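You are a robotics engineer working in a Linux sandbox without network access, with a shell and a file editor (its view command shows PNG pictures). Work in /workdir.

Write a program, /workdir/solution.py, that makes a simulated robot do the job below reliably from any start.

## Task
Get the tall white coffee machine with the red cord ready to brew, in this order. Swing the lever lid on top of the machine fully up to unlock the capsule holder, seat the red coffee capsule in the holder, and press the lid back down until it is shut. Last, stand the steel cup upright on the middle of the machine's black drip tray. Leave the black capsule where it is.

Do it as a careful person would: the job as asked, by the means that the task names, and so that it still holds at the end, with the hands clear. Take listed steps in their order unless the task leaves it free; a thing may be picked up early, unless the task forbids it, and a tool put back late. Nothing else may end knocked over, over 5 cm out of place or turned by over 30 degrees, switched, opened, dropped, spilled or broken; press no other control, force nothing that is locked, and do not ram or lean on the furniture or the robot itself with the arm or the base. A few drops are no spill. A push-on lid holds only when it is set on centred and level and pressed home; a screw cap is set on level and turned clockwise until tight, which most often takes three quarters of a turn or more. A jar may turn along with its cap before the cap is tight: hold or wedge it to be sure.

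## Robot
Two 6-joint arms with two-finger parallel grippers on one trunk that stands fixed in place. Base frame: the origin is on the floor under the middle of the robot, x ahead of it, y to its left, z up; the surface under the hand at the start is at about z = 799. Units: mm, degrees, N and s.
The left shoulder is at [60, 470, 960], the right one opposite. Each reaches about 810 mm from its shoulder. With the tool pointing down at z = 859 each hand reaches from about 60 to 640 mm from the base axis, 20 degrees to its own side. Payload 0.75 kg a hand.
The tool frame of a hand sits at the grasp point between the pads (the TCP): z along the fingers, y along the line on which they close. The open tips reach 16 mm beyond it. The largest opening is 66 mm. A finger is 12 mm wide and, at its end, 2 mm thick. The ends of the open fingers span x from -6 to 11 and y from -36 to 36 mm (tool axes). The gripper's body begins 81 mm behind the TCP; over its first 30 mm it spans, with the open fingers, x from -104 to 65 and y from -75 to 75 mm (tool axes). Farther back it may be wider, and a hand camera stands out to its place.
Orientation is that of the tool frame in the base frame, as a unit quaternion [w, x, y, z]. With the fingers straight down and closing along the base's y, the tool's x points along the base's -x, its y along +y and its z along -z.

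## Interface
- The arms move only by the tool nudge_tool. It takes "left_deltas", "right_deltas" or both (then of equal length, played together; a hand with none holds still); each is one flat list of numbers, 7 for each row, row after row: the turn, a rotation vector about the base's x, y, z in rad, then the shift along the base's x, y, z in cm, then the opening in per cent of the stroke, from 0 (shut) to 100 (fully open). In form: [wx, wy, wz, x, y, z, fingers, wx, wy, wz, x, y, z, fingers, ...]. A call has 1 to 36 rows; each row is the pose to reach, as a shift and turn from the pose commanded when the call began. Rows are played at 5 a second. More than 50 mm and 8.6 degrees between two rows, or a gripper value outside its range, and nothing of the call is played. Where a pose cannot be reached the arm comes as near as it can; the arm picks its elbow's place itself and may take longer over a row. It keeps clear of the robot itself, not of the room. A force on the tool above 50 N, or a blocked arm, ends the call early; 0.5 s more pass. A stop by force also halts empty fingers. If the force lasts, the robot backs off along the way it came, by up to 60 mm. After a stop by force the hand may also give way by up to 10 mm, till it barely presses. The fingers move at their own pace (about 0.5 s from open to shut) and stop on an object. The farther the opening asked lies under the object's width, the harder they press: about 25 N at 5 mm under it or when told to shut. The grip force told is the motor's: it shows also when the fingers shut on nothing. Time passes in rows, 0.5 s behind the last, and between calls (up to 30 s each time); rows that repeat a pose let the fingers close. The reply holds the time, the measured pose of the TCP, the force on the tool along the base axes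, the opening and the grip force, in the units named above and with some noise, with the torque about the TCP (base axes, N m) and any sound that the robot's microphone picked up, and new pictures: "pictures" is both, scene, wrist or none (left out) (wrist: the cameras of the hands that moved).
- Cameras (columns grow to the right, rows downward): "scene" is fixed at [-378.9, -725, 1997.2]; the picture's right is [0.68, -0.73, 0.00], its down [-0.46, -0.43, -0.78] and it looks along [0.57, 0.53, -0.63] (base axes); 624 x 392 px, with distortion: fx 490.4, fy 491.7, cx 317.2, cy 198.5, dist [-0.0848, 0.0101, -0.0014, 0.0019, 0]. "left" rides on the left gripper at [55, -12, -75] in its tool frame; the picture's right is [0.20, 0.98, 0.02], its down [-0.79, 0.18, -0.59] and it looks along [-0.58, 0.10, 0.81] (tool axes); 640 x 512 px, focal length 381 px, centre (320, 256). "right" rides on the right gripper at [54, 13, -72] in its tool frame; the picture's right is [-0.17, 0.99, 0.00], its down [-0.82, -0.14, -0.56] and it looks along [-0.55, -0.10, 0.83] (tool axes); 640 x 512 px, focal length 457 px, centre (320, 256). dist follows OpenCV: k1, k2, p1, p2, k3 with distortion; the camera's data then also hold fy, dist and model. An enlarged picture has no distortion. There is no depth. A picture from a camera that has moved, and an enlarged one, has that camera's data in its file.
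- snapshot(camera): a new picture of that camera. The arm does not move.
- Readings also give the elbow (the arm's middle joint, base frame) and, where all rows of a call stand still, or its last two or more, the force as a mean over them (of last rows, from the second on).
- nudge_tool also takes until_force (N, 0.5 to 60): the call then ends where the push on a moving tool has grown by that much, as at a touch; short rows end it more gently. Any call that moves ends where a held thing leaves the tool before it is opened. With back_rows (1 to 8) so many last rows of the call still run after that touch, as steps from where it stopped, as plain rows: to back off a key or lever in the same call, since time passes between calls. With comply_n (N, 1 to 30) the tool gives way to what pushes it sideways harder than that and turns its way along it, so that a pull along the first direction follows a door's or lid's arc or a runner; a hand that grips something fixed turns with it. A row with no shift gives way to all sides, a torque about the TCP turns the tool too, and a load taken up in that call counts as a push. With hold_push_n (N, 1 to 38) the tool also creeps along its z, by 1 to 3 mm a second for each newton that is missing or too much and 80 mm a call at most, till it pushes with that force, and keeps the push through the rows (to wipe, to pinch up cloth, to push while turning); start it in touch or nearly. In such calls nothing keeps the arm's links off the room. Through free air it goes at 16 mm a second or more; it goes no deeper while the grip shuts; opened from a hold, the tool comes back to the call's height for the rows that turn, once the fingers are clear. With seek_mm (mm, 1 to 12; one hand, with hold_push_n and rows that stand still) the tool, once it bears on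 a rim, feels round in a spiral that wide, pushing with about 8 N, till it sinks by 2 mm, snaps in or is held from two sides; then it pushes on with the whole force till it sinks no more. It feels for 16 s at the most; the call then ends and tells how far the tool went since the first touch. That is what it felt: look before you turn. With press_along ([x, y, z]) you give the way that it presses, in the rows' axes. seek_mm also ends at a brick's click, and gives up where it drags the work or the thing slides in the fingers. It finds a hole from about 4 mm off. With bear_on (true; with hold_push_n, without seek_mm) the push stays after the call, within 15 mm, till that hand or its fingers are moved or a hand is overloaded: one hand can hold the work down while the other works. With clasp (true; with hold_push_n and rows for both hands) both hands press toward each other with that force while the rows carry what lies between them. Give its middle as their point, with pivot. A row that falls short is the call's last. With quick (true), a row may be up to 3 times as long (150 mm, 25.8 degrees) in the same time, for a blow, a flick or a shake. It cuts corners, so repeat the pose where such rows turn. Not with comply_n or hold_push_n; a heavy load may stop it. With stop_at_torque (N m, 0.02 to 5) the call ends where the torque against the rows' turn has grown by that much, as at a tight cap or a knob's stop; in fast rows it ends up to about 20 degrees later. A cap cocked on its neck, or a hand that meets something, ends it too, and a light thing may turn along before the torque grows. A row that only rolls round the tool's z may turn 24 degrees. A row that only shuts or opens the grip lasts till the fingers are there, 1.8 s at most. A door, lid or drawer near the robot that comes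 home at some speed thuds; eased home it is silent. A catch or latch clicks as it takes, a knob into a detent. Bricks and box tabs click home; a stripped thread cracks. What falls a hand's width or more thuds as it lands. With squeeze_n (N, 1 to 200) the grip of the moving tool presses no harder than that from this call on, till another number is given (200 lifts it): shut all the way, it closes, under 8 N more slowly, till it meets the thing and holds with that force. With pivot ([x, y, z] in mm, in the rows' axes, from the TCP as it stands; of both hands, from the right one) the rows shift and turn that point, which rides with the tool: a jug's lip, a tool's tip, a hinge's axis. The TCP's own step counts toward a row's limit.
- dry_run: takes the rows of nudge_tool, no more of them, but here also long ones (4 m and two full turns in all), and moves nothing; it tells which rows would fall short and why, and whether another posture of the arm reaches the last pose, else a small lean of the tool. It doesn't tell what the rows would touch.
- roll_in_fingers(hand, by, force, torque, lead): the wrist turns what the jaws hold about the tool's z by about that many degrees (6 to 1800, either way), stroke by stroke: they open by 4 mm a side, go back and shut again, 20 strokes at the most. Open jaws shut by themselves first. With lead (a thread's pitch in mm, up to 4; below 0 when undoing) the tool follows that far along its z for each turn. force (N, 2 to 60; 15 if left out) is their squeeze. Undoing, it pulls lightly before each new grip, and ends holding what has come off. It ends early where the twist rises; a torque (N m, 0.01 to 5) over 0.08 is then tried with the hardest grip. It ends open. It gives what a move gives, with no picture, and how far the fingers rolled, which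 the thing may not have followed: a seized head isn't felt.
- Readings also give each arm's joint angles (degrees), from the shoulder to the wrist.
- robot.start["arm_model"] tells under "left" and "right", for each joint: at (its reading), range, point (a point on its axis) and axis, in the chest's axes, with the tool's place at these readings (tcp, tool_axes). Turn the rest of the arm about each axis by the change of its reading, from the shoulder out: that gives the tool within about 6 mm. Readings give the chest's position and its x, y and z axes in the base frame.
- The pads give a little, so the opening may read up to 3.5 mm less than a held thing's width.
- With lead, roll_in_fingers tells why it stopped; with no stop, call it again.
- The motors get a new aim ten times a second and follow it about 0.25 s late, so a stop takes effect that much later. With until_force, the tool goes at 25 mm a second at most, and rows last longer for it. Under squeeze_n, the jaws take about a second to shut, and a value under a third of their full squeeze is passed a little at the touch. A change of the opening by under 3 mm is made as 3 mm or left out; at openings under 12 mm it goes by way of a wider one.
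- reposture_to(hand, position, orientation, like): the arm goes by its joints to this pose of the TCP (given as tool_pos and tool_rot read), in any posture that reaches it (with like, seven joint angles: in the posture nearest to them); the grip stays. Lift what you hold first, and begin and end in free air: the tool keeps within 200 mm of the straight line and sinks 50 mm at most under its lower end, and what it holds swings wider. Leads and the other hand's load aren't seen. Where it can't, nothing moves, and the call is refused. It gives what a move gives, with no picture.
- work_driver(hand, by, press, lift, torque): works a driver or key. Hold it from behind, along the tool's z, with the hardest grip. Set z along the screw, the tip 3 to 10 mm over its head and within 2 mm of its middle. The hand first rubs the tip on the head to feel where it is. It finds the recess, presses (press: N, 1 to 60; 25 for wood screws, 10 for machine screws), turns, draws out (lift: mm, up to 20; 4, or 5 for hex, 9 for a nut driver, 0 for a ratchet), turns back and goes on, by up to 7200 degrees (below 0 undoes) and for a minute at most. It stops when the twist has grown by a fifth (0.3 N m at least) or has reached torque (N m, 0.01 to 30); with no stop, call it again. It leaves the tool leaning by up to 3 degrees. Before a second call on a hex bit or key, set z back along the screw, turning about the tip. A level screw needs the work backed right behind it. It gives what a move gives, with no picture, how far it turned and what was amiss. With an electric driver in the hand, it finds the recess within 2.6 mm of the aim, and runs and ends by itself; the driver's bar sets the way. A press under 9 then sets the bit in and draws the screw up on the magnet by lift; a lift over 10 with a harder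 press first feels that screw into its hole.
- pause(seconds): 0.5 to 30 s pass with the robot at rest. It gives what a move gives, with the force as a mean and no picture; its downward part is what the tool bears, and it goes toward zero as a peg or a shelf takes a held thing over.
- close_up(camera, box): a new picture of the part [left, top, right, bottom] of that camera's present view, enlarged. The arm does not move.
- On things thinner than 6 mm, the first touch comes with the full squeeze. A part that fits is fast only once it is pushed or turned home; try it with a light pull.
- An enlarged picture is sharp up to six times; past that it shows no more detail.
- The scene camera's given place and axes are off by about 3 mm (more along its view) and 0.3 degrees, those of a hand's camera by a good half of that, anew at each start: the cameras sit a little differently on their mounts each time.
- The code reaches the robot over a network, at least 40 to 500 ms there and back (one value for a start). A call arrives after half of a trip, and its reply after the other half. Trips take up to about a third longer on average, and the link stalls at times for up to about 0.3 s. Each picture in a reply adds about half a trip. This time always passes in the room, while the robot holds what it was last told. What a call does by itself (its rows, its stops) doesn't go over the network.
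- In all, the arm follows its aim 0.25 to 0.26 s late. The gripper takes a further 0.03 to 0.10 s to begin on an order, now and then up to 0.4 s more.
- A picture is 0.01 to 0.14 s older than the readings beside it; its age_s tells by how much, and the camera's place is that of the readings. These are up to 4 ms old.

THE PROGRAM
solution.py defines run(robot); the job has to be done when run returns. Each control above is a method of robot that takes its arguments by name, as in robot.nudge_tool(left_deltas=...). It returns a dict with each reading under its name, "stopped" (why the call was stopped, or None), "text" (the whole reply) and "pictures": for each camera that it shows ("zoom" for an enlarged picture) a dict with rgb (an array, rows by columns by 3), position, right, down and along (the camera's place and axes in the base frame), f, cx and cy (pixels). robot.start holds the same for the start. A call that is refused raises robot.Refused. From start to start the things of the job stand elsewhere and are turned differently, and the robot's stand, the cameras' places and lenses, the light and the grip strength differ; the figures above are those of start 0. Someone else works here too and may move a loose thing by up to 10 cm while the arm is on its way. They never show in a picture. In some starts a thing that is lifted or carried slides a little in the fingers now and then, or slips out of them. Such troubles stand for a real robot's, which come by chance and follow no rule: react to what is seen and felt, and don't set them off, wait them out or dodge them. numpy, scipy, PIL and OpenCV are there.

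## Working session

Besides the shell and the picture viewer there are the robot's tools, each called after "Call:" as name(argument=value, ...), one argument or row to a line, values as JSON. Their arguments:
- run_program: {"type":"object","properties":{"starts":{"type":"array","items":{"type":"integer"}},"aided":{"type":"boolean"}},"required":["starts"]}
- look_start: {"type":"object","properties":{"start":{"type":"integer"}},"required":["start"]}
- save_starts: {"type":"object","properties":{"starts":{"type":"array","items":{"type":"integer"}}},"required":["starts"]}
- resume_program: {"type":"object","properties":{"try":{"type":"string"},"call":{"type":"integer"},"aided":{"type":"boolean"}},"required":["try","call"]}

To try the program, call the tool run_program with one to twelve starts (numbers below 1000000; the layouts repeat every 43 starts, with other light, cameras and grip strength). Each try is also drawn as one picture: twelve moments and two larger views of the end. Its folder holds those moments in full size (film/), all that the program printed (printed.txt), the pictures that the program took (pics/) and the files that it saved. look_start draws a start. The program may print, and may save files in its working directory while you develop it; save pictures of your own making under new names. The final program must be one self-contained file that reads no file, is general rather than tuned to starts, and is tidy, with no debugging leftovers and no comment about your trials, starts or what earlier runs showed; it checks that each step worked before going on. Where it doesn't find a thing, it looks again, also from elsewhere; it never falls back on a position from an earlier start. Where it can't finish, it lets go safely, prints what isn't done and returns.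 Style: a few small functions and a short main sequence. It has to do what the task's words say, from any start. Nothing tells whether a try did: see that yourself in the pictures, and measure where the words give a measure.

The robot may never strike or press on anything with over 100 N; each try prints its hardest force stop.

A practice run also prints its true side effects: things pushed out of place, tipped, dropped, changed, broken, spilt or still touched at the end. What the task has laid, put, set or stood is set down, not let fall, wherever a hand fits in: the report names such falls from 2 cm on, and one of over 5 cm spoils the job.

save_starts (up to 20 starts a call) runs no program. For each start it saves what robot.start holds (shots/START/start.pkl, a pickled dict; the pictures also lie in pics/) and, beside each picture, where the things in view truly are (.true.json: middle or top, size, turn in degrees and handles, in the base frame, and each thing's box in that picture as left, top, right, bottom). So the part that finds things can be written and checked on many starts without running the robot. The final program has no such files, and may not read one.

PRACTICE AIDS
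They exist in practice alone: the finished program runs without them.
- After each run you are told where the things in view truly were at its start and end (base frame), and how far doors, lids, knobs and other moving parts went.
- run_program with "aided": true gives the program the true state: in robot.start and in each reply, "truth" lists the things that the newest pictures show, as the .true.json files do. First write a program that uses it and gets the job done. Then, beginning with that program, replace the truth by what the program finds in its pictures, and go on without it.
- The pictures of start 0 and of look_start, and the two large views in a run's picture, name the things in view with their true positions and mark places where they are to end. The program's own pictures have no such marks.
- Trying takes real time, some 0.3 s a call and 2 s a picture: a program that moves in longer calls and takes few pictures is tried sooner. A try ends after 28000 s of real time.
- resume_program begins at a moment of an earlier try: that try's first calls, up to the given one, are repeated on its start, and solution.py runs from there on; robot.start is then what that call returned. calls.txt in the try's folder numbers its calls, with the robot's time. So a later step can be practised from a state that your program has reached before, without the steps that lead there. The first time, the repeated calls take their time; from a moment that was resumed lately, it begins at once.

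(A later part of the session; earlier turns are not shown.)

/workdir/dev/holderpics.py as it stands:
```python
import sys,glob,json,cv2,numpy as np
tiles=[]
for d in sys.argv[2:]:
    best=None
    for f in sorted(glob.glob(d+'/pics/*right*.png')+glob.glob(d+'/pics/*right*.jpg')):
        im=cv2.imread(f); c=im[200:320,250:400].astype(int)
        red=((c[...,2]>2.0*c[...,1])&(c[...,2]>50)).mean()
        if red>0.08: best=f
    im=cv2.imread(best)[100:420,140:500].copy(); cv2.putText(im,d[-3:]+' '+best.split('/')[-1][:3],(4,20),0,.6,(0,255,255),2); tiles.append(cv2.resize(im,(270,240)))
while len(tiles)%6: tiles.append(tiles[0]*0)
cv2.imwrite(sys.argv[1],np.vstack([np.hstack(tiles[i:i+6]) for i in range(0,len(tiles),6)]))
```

View /workdir/dev/holders053c.png

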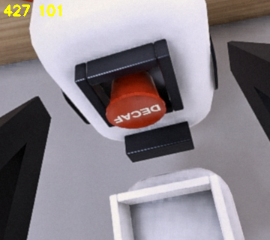

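Call:
run_program(
  starts=[430,431,432,433,434,435,436,437,438,439,440,441],
)

```text
start 430: the program ran to its end; ended at 368 s after 209 calls; force stops 0; side effects: none; picture: runs/054_start430/film.png
truly, at the start (base frame, mm): capsule lid middle [554.0, -216.0, 1143.0], turned to -0.0 degrees (shut 0.0, open 100.0); coffee capsule middle [471.0, 359.0, 813.0], turned -3.0 degrees; steel cup middle [413.0, 546.0, 839.0], turned 108.0 degrees; coffee machine drip tray top [522.0, -217.0, 866.0], turned -88.0 degrees; television power key middle [575.0, -612.0, 1064.0], slid to -0.0 (shut 0.0, open 2.0); capsule coffee machine middle [599.0, -215.0, 962.0], turned -88.0 degrees
truly, at the end (base frame, mm): capsule lid middle [550.0, -213.0, 1143.0], turned to -0.0 degrees (shut 0.0, open 100.0); steel cup middle [521.0, -210.0, 906.0], turned 57.0 degrees; strapped cable middle [457.0, -780.0, 842.0], turned -166.0 degrees; strapped cable middle [461.0, -782.0, 813.0], turned -111.0 degrees
truly, parts that move: capsule lid turns from 0 (shut) to 100 (open) degrees: -0 at the start, -0 to 100 on the way, -0 at the end; television power key slides from 0 (shut) to 2 (open) mm: -0 at the start, -0 to -0 on the way, -0 at the end; long coffee key slides from 0 (shut) to 2 (open) mm: -0 at the start, -0 to -0 on the way, -0 at the end; espresso key slides from 0 (shut) to 2 (open) mm: -0 at the start, -0 to -0 on the way, -0 at the end; humidifier mist dial turns from 0 (shut) to 120 (open) degrees: 0 at the start, 0 to 0 on the way, 0 at the end
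Trying to stand the cup on the tray: the steel cup does not stand where it was expected
The machine is ready to brew.

start 431: the program ran to its end; ended at 334 s after 159 calls; force stops 0; side effects: none; picture: runs/054_start431/film.png
truly, at the start (base frame, mm): capsule lid middle [544.0, -338.0, 1145.0], turned to -0.0 degrees (shut 0.0, open 100.0); coffee capsule middle [382.0, 125.0, 814.0], turned -39.0 degrees; steel cup middle [459.0, 399.0, 839.0], turned -127.0 degrees; coffee machine drip tray top [512.0, -342.0, 868.0], turned -84.0 degrees; long coffee key middle [474.0, -364.0, 1044.0], slid to -0.0 (shut 0.0, open 2.0); capsule coffee machine middle [589.0, -334.0, 963.0], turned -84.0 degrees; humidifier mist dial middle [592.0, 443.0, 843.0], turned to 0.0 degrees (shut 0.0, open 120.0); humidifier tank middle [678.0, 494.0, 956.0], turned -92.0 degrees; long spoon middle [318.0, 768.0, 803.0], turned 178.0 degrees
truly, at the end (base frame, mm): capsule lid middle [544.0, -338.0, 1145.0], turned to -0.0 degrees (shut 0.0, open 100.0); coffee capsule middle [544.0, -338.0, 1119.0], turned -95.0 degrees; steel cup middle [512.0, -340.0, 906.0], turned -171.0 degrees; coffee machine drip tray top [512.0, -341.0, 868.0], turned -84.0 degrees; long coffee key middle [474.0, -363.0, 1044.0], slid to -0.0 (shut 0.0, open 2.0); capsule coffee machine middle [589.0, -334.0, 963.0], turned -84.0 degrees; humidifier mist dial middle [592.0, 443.0, 843.0], turned to 0.0 degrees (shut 0.0, open 120.0)
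truly, parts that move: capsule lid turns from 0 (shut) to 100 (open) degrees: -0 at the start, -0 to 100 on the way, -0 at the end; long coffee key slides from 0 (shut) to 2 (open) mm: -0 at the start, -0 to -0 on the way, -0 at the end; humidifier mist dial turns from 0 (shut) to 120 (open) degrees: 0 at the start, 0 to 0 on the way, 0 at the end; toaster browning dial turns from 0 (shut) to 250 (open) degrees: 100 at the start, 100 to 100 on the way, 100 at the end; espresso key slides from 0 (shut) to 2 (open) mm: -0 at the start, -0 to -0 on the way, -0 at the end; long counter near door turns from 0 (shut) to 100 (open) degrees: 0 at the start, 0 to 0 on the way, 0 at the end; toaster lever slides from 0 (shut) to 76 (open) mm: -0 at the start, -0 to -0 on the way, -0 at the end; toaster cancel button slides from 0 (shut) to 2 (open) mm: -0 at the start, -0 to -0 on the way, -0 at the end
The machine is ready to brew.

start 432: the program ran to its end; ended at 323 s after 176 calls; force stops 0; side effects: none; picture: runs/054_start432/film.png
truly, at the start (base frame, mm): capsule lid middle [564.0, -339.0, 1146.0], turned to -0.0 degrees (shut 0.0, open 100.0); coffee capsule middle [526.0, 182.0, 816.0], turned 125.0 degrees; capsule holder top [559.0, -339.0, 1107.0], turned -87.0 degrees; steel cup middle [484.0, 304.0, 845.0], turned -154.0 degrees; coffee machine drip tray top [532.0, -341.0, 869.0], turned -87.0 degrees; long coffee key middle [493.0, -361.0, 1045.0], slid to -0.0 (shut 0.0, open 2.0); capsule coffee machine middle [609.0, -337.0, 964.0], turned -87.0 degrees; long spoon middle [390.0, 778.0, 804.0], turned 175.0 degrees
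truly, at the end (base frame, mm): capsule lid middle [564.0, -339.0, 1146.0], turned to -0.0 degrees (shut 0.0, open 100.0); coffee capsule middle [564.0, -343.0, 1121.0], turned 66.0 degrees; capsule holder top [559.0, -339.0, 1107.0], turned -87.0 degrees; steel cup middle [534.0, -337.0, 912.0], turned -175.0 degrees; coffee machine drip tray top [532.0, -341.0, 869.0], turned -87.0 degrees; capsule coffee machine middle [609.0, -337.0, 964.0], turned -87.0 degrees
truly, parts that move: capsule lid turns from 0 (shut) to 100 (open) degrees: -0 at the start, -0 to 100 on the way, -0 at the end; long coffee key slides from 0 (shut) to 2 (open) mm: -0 at the start, -0 to -0 on the way, -0 at the end; espresso key slides from 0 (shut) to 2 (open) mm: -0 at the start, -0 to -0 on the way, -0 at the end; humidifier mist dial turns from 0 (shut) to 120 (open) degrees: 0 at the start, 0 to 0 on the way, 0 at the end
The machine is ready to brew.

start 433: the program ran to its end; ended at 368 s after 185 calls; force stops 0; side effects: none; picture: runs/054_start433/film.png
truly, at the start (base frame, mm): capsule lid middle [627.0, -384.0, 1143.0], turned to -0.0 degrees (shut 0.0, open 100.0); coffee capsule middle [497.0, 152.0, 813.0], turned 71.0 degrees; steel cup middle [576.0, 285.0, 839.0], turned -118.0 degrees; coffee machine drip tray top [596.0, -386.0, 866.0], turned -88.0 degrees; long coffee key middle [556.0, -405.0, 1042.0], slid to -0.0 (shut 0.0, open 2.0); espresso key middle [555.0, -369.0, 1042.0], slid to -0.0 (shut 0.0, open 2.0); capsule coffee machine middle [673.0, -383.0, 961.0], turned -88.0 degrees
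truly, at the end (base frame, mm): capsule lid middle [627.0, -383.0, 1143.0], turned to -0.0 degrees (shut 0.0, open 100.0); coffee capsule middle [627.0, -383.0, 1118.0], turned 10.0 degrees; steel cup middle [595.0, -385.0, 906.0], turned -141.0 degrees; coffee machine drip tray top [596.0, -385.0, 866.0], turned -88.0 degrees; long coffee key middle [556.0, -405.0, 1042.0], slid to -0.0 (shut 0.0, open 2.0); espresso key middle [555.0, -369.0, 1042.0], slid to -0.0 (shut 0.0, open 2.0); long spoon middle [476.0, 736.0, 801.0], turned 174.0 degrees
truly, parts that move: capsule lid turns from 0 (shut) to 100 (open) degrees: -0 at the start, -0 to 100 on the way, -0 at the end; long coffee key slides from 0 (shut) to 2 (open) mm: -0 at the start, -0 to -0 on the way, -0 at the end; espresso key slides from 0 (shut) to 2 (open) mm: -0 at the start, -0 to -0 on the way, -0 at the end; humidifier mist dial turns from 0 (shut) to 120 (open) degrees: 0 at the start, 0 to 0 on the way, 0 at the end; long counter near door turns from 0 (shut) to 100 (open) degrees: 0 at the start, 0 to 0 on the way, 0 at the end; long counter far door turns from 0 (shut) to 100 (open) degrees: 0 at the start, 0 to 0 on the way, 0 at the end; toaster browning dial turns from 0 (shut) to 250 (open) degrees: 100 at the start, 100 to 100 on the way, 100 at the end; toaster lever slides from 0 (shut) to 76 (open) mm: -0 at the start, -0 to -0 on the way, -0 at the end
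The machine is ready to brew.

start 434: the program ran to its end; ended at 358 s after 182 calls; force stops 0; side effects: none; picture: runs/054_start434/film.png
truly, at the start (base frame, mm): capsule lid middle [610.0, -375.0, 1145.0], turned to -0.0 degrees (shut 0.0, open 100.0); coffee capsule middle [536.0, 141.0, 815.0], turned -135.0 degrees; steel cup middle [508.0, 275.0, 839.0], turned 0.0 degrees; coffee machine drip tray top [579.0, -377.0, 868.0], turned -86.0 degrees; long coffee key middle [540.0, -398.0, 1044.0], slid to -0.0 (shut 0.0, open 2.0); espresso key middle [537.0, -362.0, 1044.0], slid to -0.0 (shut 0.0, open 2.0); capsule coffee machine middle [656.0, -372.0, 963.0], turned -86.0 degrees; long spoon middle [427.0, 740.0, 803.0], turned 176.0 degrees
truly, at the end (base frame, mm): capsule lid middle [610.0, -375.0, 1145.0], turned to -0.0 degrees (shut 0.0, open 100.0); coffee capsule middle [606.0, -377.0, 1120.0], turned 162.0 degrees; steel cup middle [577.0, -373.0, 906.0], turned -20.0 degrees; coffee machine drip tray top [579.0, -377.0, 868.0], turned -86.0 degrees; long coffee key middle [540.0, -398.0, 1044.0], slid to -0.0 (shut 0.0, open 2.0); espresso key middle [537.0, -362.0, 1044.0], slid to -0.0 (shut 0.0, open 2.0); long spoon middle [427.0, 740.0, 803.0], turned 176.0 degrees
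truly, parts that move: capsule lid turns from 0 (shut) to 100 (open) degrees: -0 at the start, -0 to 100 on the way, -0 at the end; long coffee key slides from 0 (shut) to 2 (open) mm: -0 at the start, -0 to -0 on the way, -0 at the end; espresso key slides from 0 (shut) to 2 (open) mm: -0 at the start, -0 to -0 on the way, -0 at the end; humidifier mist dial turns from 0 (shut) to 120 (open) degrees: 0 at the start, 0 to 0 on the way, 0 at the end
The machine is ready to brew.

start 435: the program ran to its end; ended at 319 s after 182 calls; force stops 0; side effects: none; picture: runs/054_start435/film.png
truly, at the start (base frame, mm): capsule lid middle [594.0, -302.0, 1140.0], turned to -0.0 degrees (shut 0.0, open 100.0); coffee capsule middle [415.0, 227.0, 809.0], turned 12.0 degrees; steel cup middle [556.0, 336.0, 834.0], turned 51.0 degrees; coffee machine drip tray top [563.0, -307.0, 863.0], turned -82.0 degrees; capsule coffee machine middle [639.0, -296.0, 958.0], turned -82.0 degrees; humidifier mist dial middle [614.0, 480.0, 838.0], turned to 0.0 degrees (shut 0.0, open 120.0)
truly, at the end (base frame, mm): capsule lid middle [594.0, -301.0, 1140.0], turned to -0.0 degrees (shut 0.0, open 100.0); coffee capsule middle [593.0, -302.0, 1114.0], turned -33.0 degrees; steel cup middle [563.0, -303.0, 901.0], turned 39.0 degrees; long spoon middle [328.0, 796.0, 798.0], turned 180.0 degrees
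truly, parts that move: capsule lid turns from 0 (shut) to 100 (open) degrees: -0 at the start, -0 to 100 on the way, -0 at the end; humidifier mist dial turns from 0 (shut) to 120 (open) degrees: 0 at the start, 0 to 0 on the way, 0 at the end; espresso key slides from 0 (shut) to 2 (open) mm: -0 at the start, -0 to -0 on the way, -0 at the end; long coffee key slides from 0 (shut) to 2 (open) mm: -0 at the start, -0 to -0 on the way, -0 at the end
The machine is ready to brew.

start 436: the program ran to its end; ended at 378 s after 183 calls; force stops 0; side effects: none; picture: runs/054_start436/film.png
truly, at the start (base frame, mm): capsule lid middle [561.0, -294.0, 1138.0], turned to -0.0 degrees (shut 0.0, open 100.0); coffee capsule middle [476.0, 212.0, 808.0], turned 177.0 degrees; steel cup middle [489.0, 360.0, 833.0], turned 83.0 degrees; coffee machine drip tray top [530.0, -299.0, 861.0], turned -83.0 degrees; long coffee key middle [492.0, -322.0, 1037.0], slid to -0.0 (shut 0.0, open 2.0); espresso key middle [488.0, -286.0, 1037.0], slid to -0.0 (shut 0.0, open 2.0); television power key middle [622.0, -686.0, 1059.0], slid to -0.0 (shut 0.0, open 2.0); capsule coffee machine middle [606.0, -289.0, 956.0], turned -83.0 degrees; humidifier mist dial middle [589.0, 488.0, 836.0], turned to 0.0 degrees (shut 0.0, open 120.0); humidifier tank middle [673.0, 542.0, 949.0], turned -91.0 degrees
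truly, at the end (base frame, mm): capsule lid middle [561.0, -294.0, 1138.0], turned to -0.0 degrees (shut 0.0, open 100.0); coffee capsule middle [561.0, -296.0, 1113.0], turned 121.0 degrees; steel cup middle [525.0, -296.0, 900.0], turned 84.0 degrees; long coffee key middle [492.0, -322.0, 1037.0], slid to -0.0 (shut 0.0, open 2.0); espresso key middle [488.0, -286.0, 1037.0], slid to -0.0 (shut 0.0, open 2.0); long spoon middle [306.0, 807.0, 796.0], turned 179.0 degrees; humidifier mist dial middle [589.0, 488.0, 836.0], turned to 0.0 degrees (shut 0.0, open 120.0); capsule coffee machine middle [606.0, -289.0, 956.0], turned -83.0 degrees; toaster browning dial middle [432.0, 805.0, 832.0], turned to 100.0 degrees (shut 0.0, open 250.0)
truly, parts that move: capsule lid turns from 0 (shut) to 100 (open) degrees: -0 at the start, -0 to 100 on the way, -0 at the end; long coffee key slides from 0 (shut) to 2 (open) mm: -0 at the start, -0 to -0 on the way, -0 at the end; espresso key slides from 0 (shut) to 2 (open) mm: -0 at the start, -0 to -0 on the way, -0 at the end; television power key slides from 0 (shut) to 2 (open) mm: -0 at the start, -0 to -0 on the way, -0 at the end; humidifier mist dial turns from 0 (shut) to 120 (open) degrees: 0 at the start, 0 to 0 on the way, 0 at the end; toaster browning dial turns from 0 (shut) to 250 (open) degrees: 100 at the start, 100 to 100 on the way, 100 at the end; long counter near door turns from 0 (shut) to 100 (open) degrees: 0 at the start, 0 to 0 on the way, 0 at the end; long counter far door turns from 0 (shut) to 100 (open) degrees: 0 at the start, 0 to 0 on the way, 0 at the end
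The machine is ready to brew.

start 437: the program ran to its end; ended at 306 s after 182 calls; force stops 0; side effects: none; picture: runs/054_start437/film.png
truly, at the start (base frame, mm): capsule lid middle [591.0, -368.0, 1147.0], turned to -0.0 degrees (shut 0.0, open 100.0); coffee capsule middle [526.0, 248.0, 817.0], turned 110.0 degrees; steel cup middle [445.0, 374.0, 843.0], turned -72.0 degrees; coffee machine drip tray top [560.0, -371.0, 870.0], turned -87.0 degrees; long coffee key middle [520.0, -391.0, 1046.0], slid to -0.0 (shut 0.0, open 2.0); capsule coffee machine middle [636.0, -367.0, 966.0], turned -87.0 degrees; long spoon middle [425.0, 749.0, 806.0], turned 175.0 degrees
truly, at the end (base frame, mm): capsule lid middle [591.0, -368.0, 1147.0], turned to -0.0 degrees (shut 0.0, open 100.0); steel cup middle [555.0, -368.0, 910.0], turned -73.0 degrees; coffee machine drip tray top [559.0, -370.0, 870.0], turned -87.0 degrees; capsule coffee machine middle [636.0, -367.0, 966.0], turned -87.0 degrees
truly, parts that move: capsule lid turns from 0 (shut) to 100 (open) degrees: -0 at the start, -0 to 100 on the way, -0 at the end; long coffee key slides from 0 (shut) to 2 (open) mm: -0 at the start, -0 to -0 on the way, -0 at the end; espresso key slides from 0 (shut) to 2 (open) mm: -0 at the start, -0 to -0 on the way, -0 at the end; humidifier mist dial turns from 0 (shut) to 120 (open) degrees: 0 at the start, 0 to 0 on the way, 0 at the end; long counter near door turns from 0 (shut) to 100 (open) degrees: 0 at the start, 0 to 0 on the way, 0 at the end; long counter far door turns from 0 (shut) to 100 (open) degrees: 0 at the start, 0 to 0 on the way, 0 at the end
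The machine is ready to brew.

start 438: the program ran to its end; ended at 348 s after 189 calls; force stops 0; side effects: none; picture: runs/054_start438/film.png
truly, at the start (base frame, mm): capsule lid middle [576.0, -304.0, 1145.0], turned to -0.0 degrees (shut 0.0, open 100.0); coffee capsule middle [329.0, 201.0, 815.0], turned 118.0 degrees; steel cup middle [474.0, 257.0, 839.0], turned 19.0 degrees; coffee machine drip tray top [545.0, -309.0, 868.0], turned -82.0 degrees; capsule coffee machine middle [621.0, -298.0, 964.0], turned -82.0 degrees; television power key middle [642.0, -695.0, 1066.0], slid to -0.0 (shut 0.0, open 2.0); humidifier mist dial middle [594.0, 478.0, 843.0], turned to 0.0 degrees (shut 0.0, open 120.0); humidifier tank middle [677.0, 534.0, 956.0], turned -90.0 degrees; long spoon middle [307.0, 793.0, 804.0], turned -180.0 degrees
truly, at the end (base frame, mm): capsule lid middle [576.0, -303.0, 1145.0], turned to -0.0 degrees (shut 0.0, open 100.0); steel cup middle [545.0, -306.0, 906.0], turned 9.0 degrees; coffee machine drip tray top [545.0, -307.0, 868.0], turned -82.0 degrees; long coffee key middle [507.0, -331.0, 1044.0], slid to -0.0 (shut 0.0, open 2.0); espresso key middle [502.0, -295.0, 1044.0], slid to -0.0 (shut 0.0, open 2.0); humidifier mist dial middle [594.0, 478.0, 843.0], turned to 0.0 degrees (shut 0.0, open 120.0)
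truly, parts that move: capsule lid turns from 0 (shut) to 100 (open) degrees: -0 at the start, -0 to 100 on the way, -0 at the end; television power key slides from 0 (shut) to 2 (open) mm: -0 at the start, -0 to -0 on the way, -0 at the end; humidifier mist dial turns from 0 (shut) to 120 (open) degrees: 0 at the start, 0 to 0 on the way, 0 at the end; toaster browning dial turns from 0 (shut) to 250 (open) degrees: 100 at the start, 100 to 100 on the way, 100 at the end; espresso key slides from 0 (shut) to 2 (open) mm: -0 at the start, -0 to -0 on the way, -0 at the end; long coffee key slides from 0 (shut) to 2 (open) mm: -0 at the start, -0 to -0 on the way, -0 at the end; long counter near door turns from 0 (shut) to 100 (open) degrees: 0 at the start, 0 to 0 on the way, 0 at the end; long counter far door turns from 0 (shut) to 100 (open) degrees: 0 at the start, 0 to 0 on the way, 0 at the end
The machine is ready to brew.

start 439: the program ran to its end; ended at 328 s after 189 calls; force stops 0; side effects: none; picture: runs/054_start439/film.png
truly, at the start (base frame, mm): capsule lid middle [556.0, -266.0, 1135.0], turned to -0.0 degrees (shut 0.0, open 100.0); coffee capsule middle [394.0, 204.0, 805.0], turned 25.0 degrees; steel cup middle [332.0, 369.0, 828.0], turned 170.0 degrees; coffee machine drip tray top [525.0, -272.0, 858.0], turned -81.0 degrees; long coffee key middle [488.0, -297.0, 1034.0], slid to -0.0 (shut 0.0, open 2.0); espresso key middle [482.0, -261.0, 1034.0], slid to -0.0 (shut 0.0, open 2.0); television power key middle [631.0, -656.0, 1056.0], slid to -0.0 (shut 0.0, open 2.0); humidifier mist dial middle [556.0, 516.0, 833.0], turned to 0.0 degrees (shut 0.0, open 120.0); humidifier tank middle [638.0, 573.0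, 946.0], turned -89.0 degrees; capsule coffee machine middle [601.0, -260.0, 954.0], turned -81.0 degrees
truly, at the end (base frame, mm): capsule lid middle [556.0, -267.0, 1135.0], turned to -0.0 degrees (shut 0.0, open 100.0); steel cup middle [524.0, -271.0, 895.0], turned 161.0 degrees; coffee machine drip tray top [525.0, -273.0, 858.0], turned -80.0 degrees; long coffee key middle [488.0, -297.0, 1034.0], slid to -0.0 (shut 0.0, open 2.0); espresso key middle [482.0, -262.0, 1034.0], slid to -0.0 (shut 0.0, open 2.0); humidifier mist dial middle [556.0, 516.0, 833.0], turned to 0.0 degrees (shut 0.0, open 120.0)
truly, parts that move: capsule lid turns from 0 (shut) to 100 (open) degrees: -0 at the start, -0 to 100 on the way, -0 at the end; long coffee key slides from 0 (shut) to 2 (open) mm: -0 at the start, -0 to -0 on the way, -0 at the end; espresso key slides from 0 (shut) to 2 (open) mm: -0 at the start, -0 to -0 on the way, -0 at the end; television power key slides from 0 (shut) to 2 (open) mm: -0 at the start, -0 to -0 on the way, -0 at the end; humidifier mist dial turns from 0 (shut) to 120 (open) degrees: 0 at the start, 0 to 0 on the way, 0 at the end; long counter near door turns from 0 (shut) to 100 (open) degrees: 0 at the start, 0 to 0 on the way, 0 at the end; long counter far door turns from 0 (shut) to 100 (open) degrees: 0 at the start, 0 to 0 on the way, 0 at the end
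Trying to stand the cup on the tray: the steel cup does not stand where it was expected
The machine is ready to brew.

start 440: the program ran to its end; ended at 287 s after 147 calls; force stops 0; side effects: none; picture: runs/054_start440/film.png
truly, at the start (base frame, mm): capsule lid middle [381.0, -844.0, 1151.0], turned to -0.0 degrees (shut 0.0, open 100.0); coffee capsule middle [647.0, -431.0, 820.0], turned 148.0 degrees; capsule holder top [377.0, -842.0, 1112.0], turned -126.0 degrees; steel cup middle [719.0, -208.0, 848.0], turned -154.0 degrees; coffee machine drip tray top [355.0, -826.0, 874.0], turned -126.0 degrees; long coffee key middle [311.0, -817.0, 1050.0], slid to -0.0 (shut 0.0, open 2.0); espresso key middle [332.0, -788.0, 1050.0], slid to -0.0 (shut 0.0, open 2.0); capsule coffee machine middle [418.0, -871.0, 969.0], turned -126.0 degrees
truly, at the end (base frame, mm): capsule lid middle [380.0, -844.0, 1151.0], turned to -0.0 degrees (shut 0.0, open 100.0); capsule holder top [376.0, -842.0, 1112.0], turned -126.0 degrees; steel cup middle [354.0, -827.0, 915.0], turned 126.0 degrees; coffee machine drip tray top [354.0, -826.0, 874.0], turned -126.0 degrees
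truly, parts that move: capsule lid turns from 0 (shut) to 100 (open) degrees: -0 at the start, -0 to 100 on the way, -0 at the end; long coffee key slides from 0 (shut) to 2 (open) mm: -0 at the start, -0 to -0 on the way, -0 at the end; espresso key slides from 0 (shut) to 2 (open) mm: -0 at the start, -0 to -0 on the way, -0 at the end; humidifier mist dial turns from 0 (shut) to 120 (open) degrees: 0 at the start, 0 to 0 on the way, 0 at the end; long counter near door turns from 0 (shut) to 100 (open) degrees: 0 at the start, 0 to 0 on the way, 0 at the end; toaster browning dial turns from 0 (shut) to 250 (open) degrees: 100 at the start, 100 to 100 on the way, 100 at the end
Trying to stand the cup on the tray: the steel cup does not stand where it was expected
The machine is ready to brew.

start 441: the program ran to its end; ended at 329 s after 196 calls; force stops 0; side effects: none; picture: runs/054_start441/film.png
truly, at the start (base frame, mm): capsule lid middle [560.0, -331.0, 1146.0], turned to -0.0 degrees (shut 0.0, open 100.0); coffee capsule middle [391.0, 191.0, 815.0], turned -129.0 degrees; steel cup middle [505.0, 246.0, 843.0], turned 145.0 degrees; coffee machine drip tray top [528.0, -333.0, 868.0], turned -86.0 degrees; long coffee key middle [489.0, -354.0, 1044.0], slid to -0.0 (shut 0.0, open 2.0); espresso key middle [487.0, -318.0, 1044.0], slid to -0.0 (shut 0.0, open 2.0); capsule coffee machine middle [605.0, -328.0, 964.0], turned -86.0 degrees; television power key middle [599.0, -725.0, 1066.0], slid to -0.0 (shut 0.0, open 2.0); long spoon middle [367.0, 783.0, 804.0], turned 176.0 degrees
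truly, at the end (base frame, mm): capsule lid middle [560.0, -330.0, 1146.0], turned to -0.0 degrees (shut 0.0, open 100.0); steel cup middle [526.0, -332.0, 910.0], turned -173.0 degrees; coffee machine drip tray top [528.0, -333.0, 868.0], turned -86.0 degrees; long coffee key middle [489.0, -354.0, 1044.0], slid to -0.0 (shut 0.0, open 2.0); espresso key middle [487.0, -318.0, 1044.0], slid to -0.0 (shut 0.0, open 2.0); long spoon middle [367.0, 783.0, 804.0], turned 176.0 degrees; capsule coffee machine middle [605.0, -328.0, 964.0], turned -86.0 degrees
truly, parts that move: capsule lid turns from 0 (shut) to 100 (open) degrees: -0 at the start, -0 to 100 on the way, -0 at the end; long coffee key slides from 0 (shut) to 2 (open) mm: -0 at the start, -0 to -0 on the way, -0 at the end; espresso key slides from 0 (shut) to 2 (open) mm: -0 at the start, -0 to -0 on the way, -0 at the end; television power key slides from 0 (shut) to 2 (open) mm: -0 at the start, -0 to -0 on the way, -0 at the end; humidifier mist dial turns from 0 (shut) to 120 (open) degrees: 0 at the start, 0 to 0 on the way, 0 at the end; long counter near door turns from 0 (shut) to 100 (open) degrees: 0 at the start, 0 to 0 on the way, 0 at the end; long counter far door turns from 0 (shut) to 100 (open) degrees: 0 at the start, 0 to 0 on the way, 0 at the end; toaster browning dial turns from 0 (shut) to 250 (open) degrees: 100 at the start, 100 to 100 on the way, 100 at the end
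Trying to stand the cup on the tray: the steel cup does not stand where it was expected
The machine is ready to brew.
```

```bash
cd /workdir && python3 dev/holderpics.py dev/holders054.png runs/054_*; sed -n 100,135p runs/054_start430/calls.txt | cut -c1-140
```

```text
100 173.2 s snapshot
101 175.7 s nudge_tool
102 178.6 s nudge_tool
103 183.9 s nudge_tool
104 184.7 s nudge_tool
105 186.1 s nudge_tool
106 188.4 s nudge_tool
107 190.7 s nudge_tool
108 191.8 s pause
109 192.0 s snapshot
110 194.4 s nudge_tool
111 195.7 s nudge_tool
112 198.9 s nudge_tool
113 201.3 s nudge_tool
114 202.8 s nudge_tool
115 205.1 s nudge_tool
116 206.3 s pause
117 206.4 s snapshot
118 211.3 s nudge_tool
119 214.4 s nudge_tool
120 215.6 s pause
121 215.7 s snapshot
122 218.2 s nudge_tool
123 219.4 s pause
124 219.5 s snapshot
125 223.0 s nudge_tool
126 226.6 s nudge_tool
127 227.8 s pause
128 228.0 s snapshot
129 228.3 s snapshot
130 228.8 s close_up
131 229.1 s close_up
132 233.4 s nudge_tool
133 236.6 s nudge_tool
134 237.7 s pause
135 237.9 s snapshot
```

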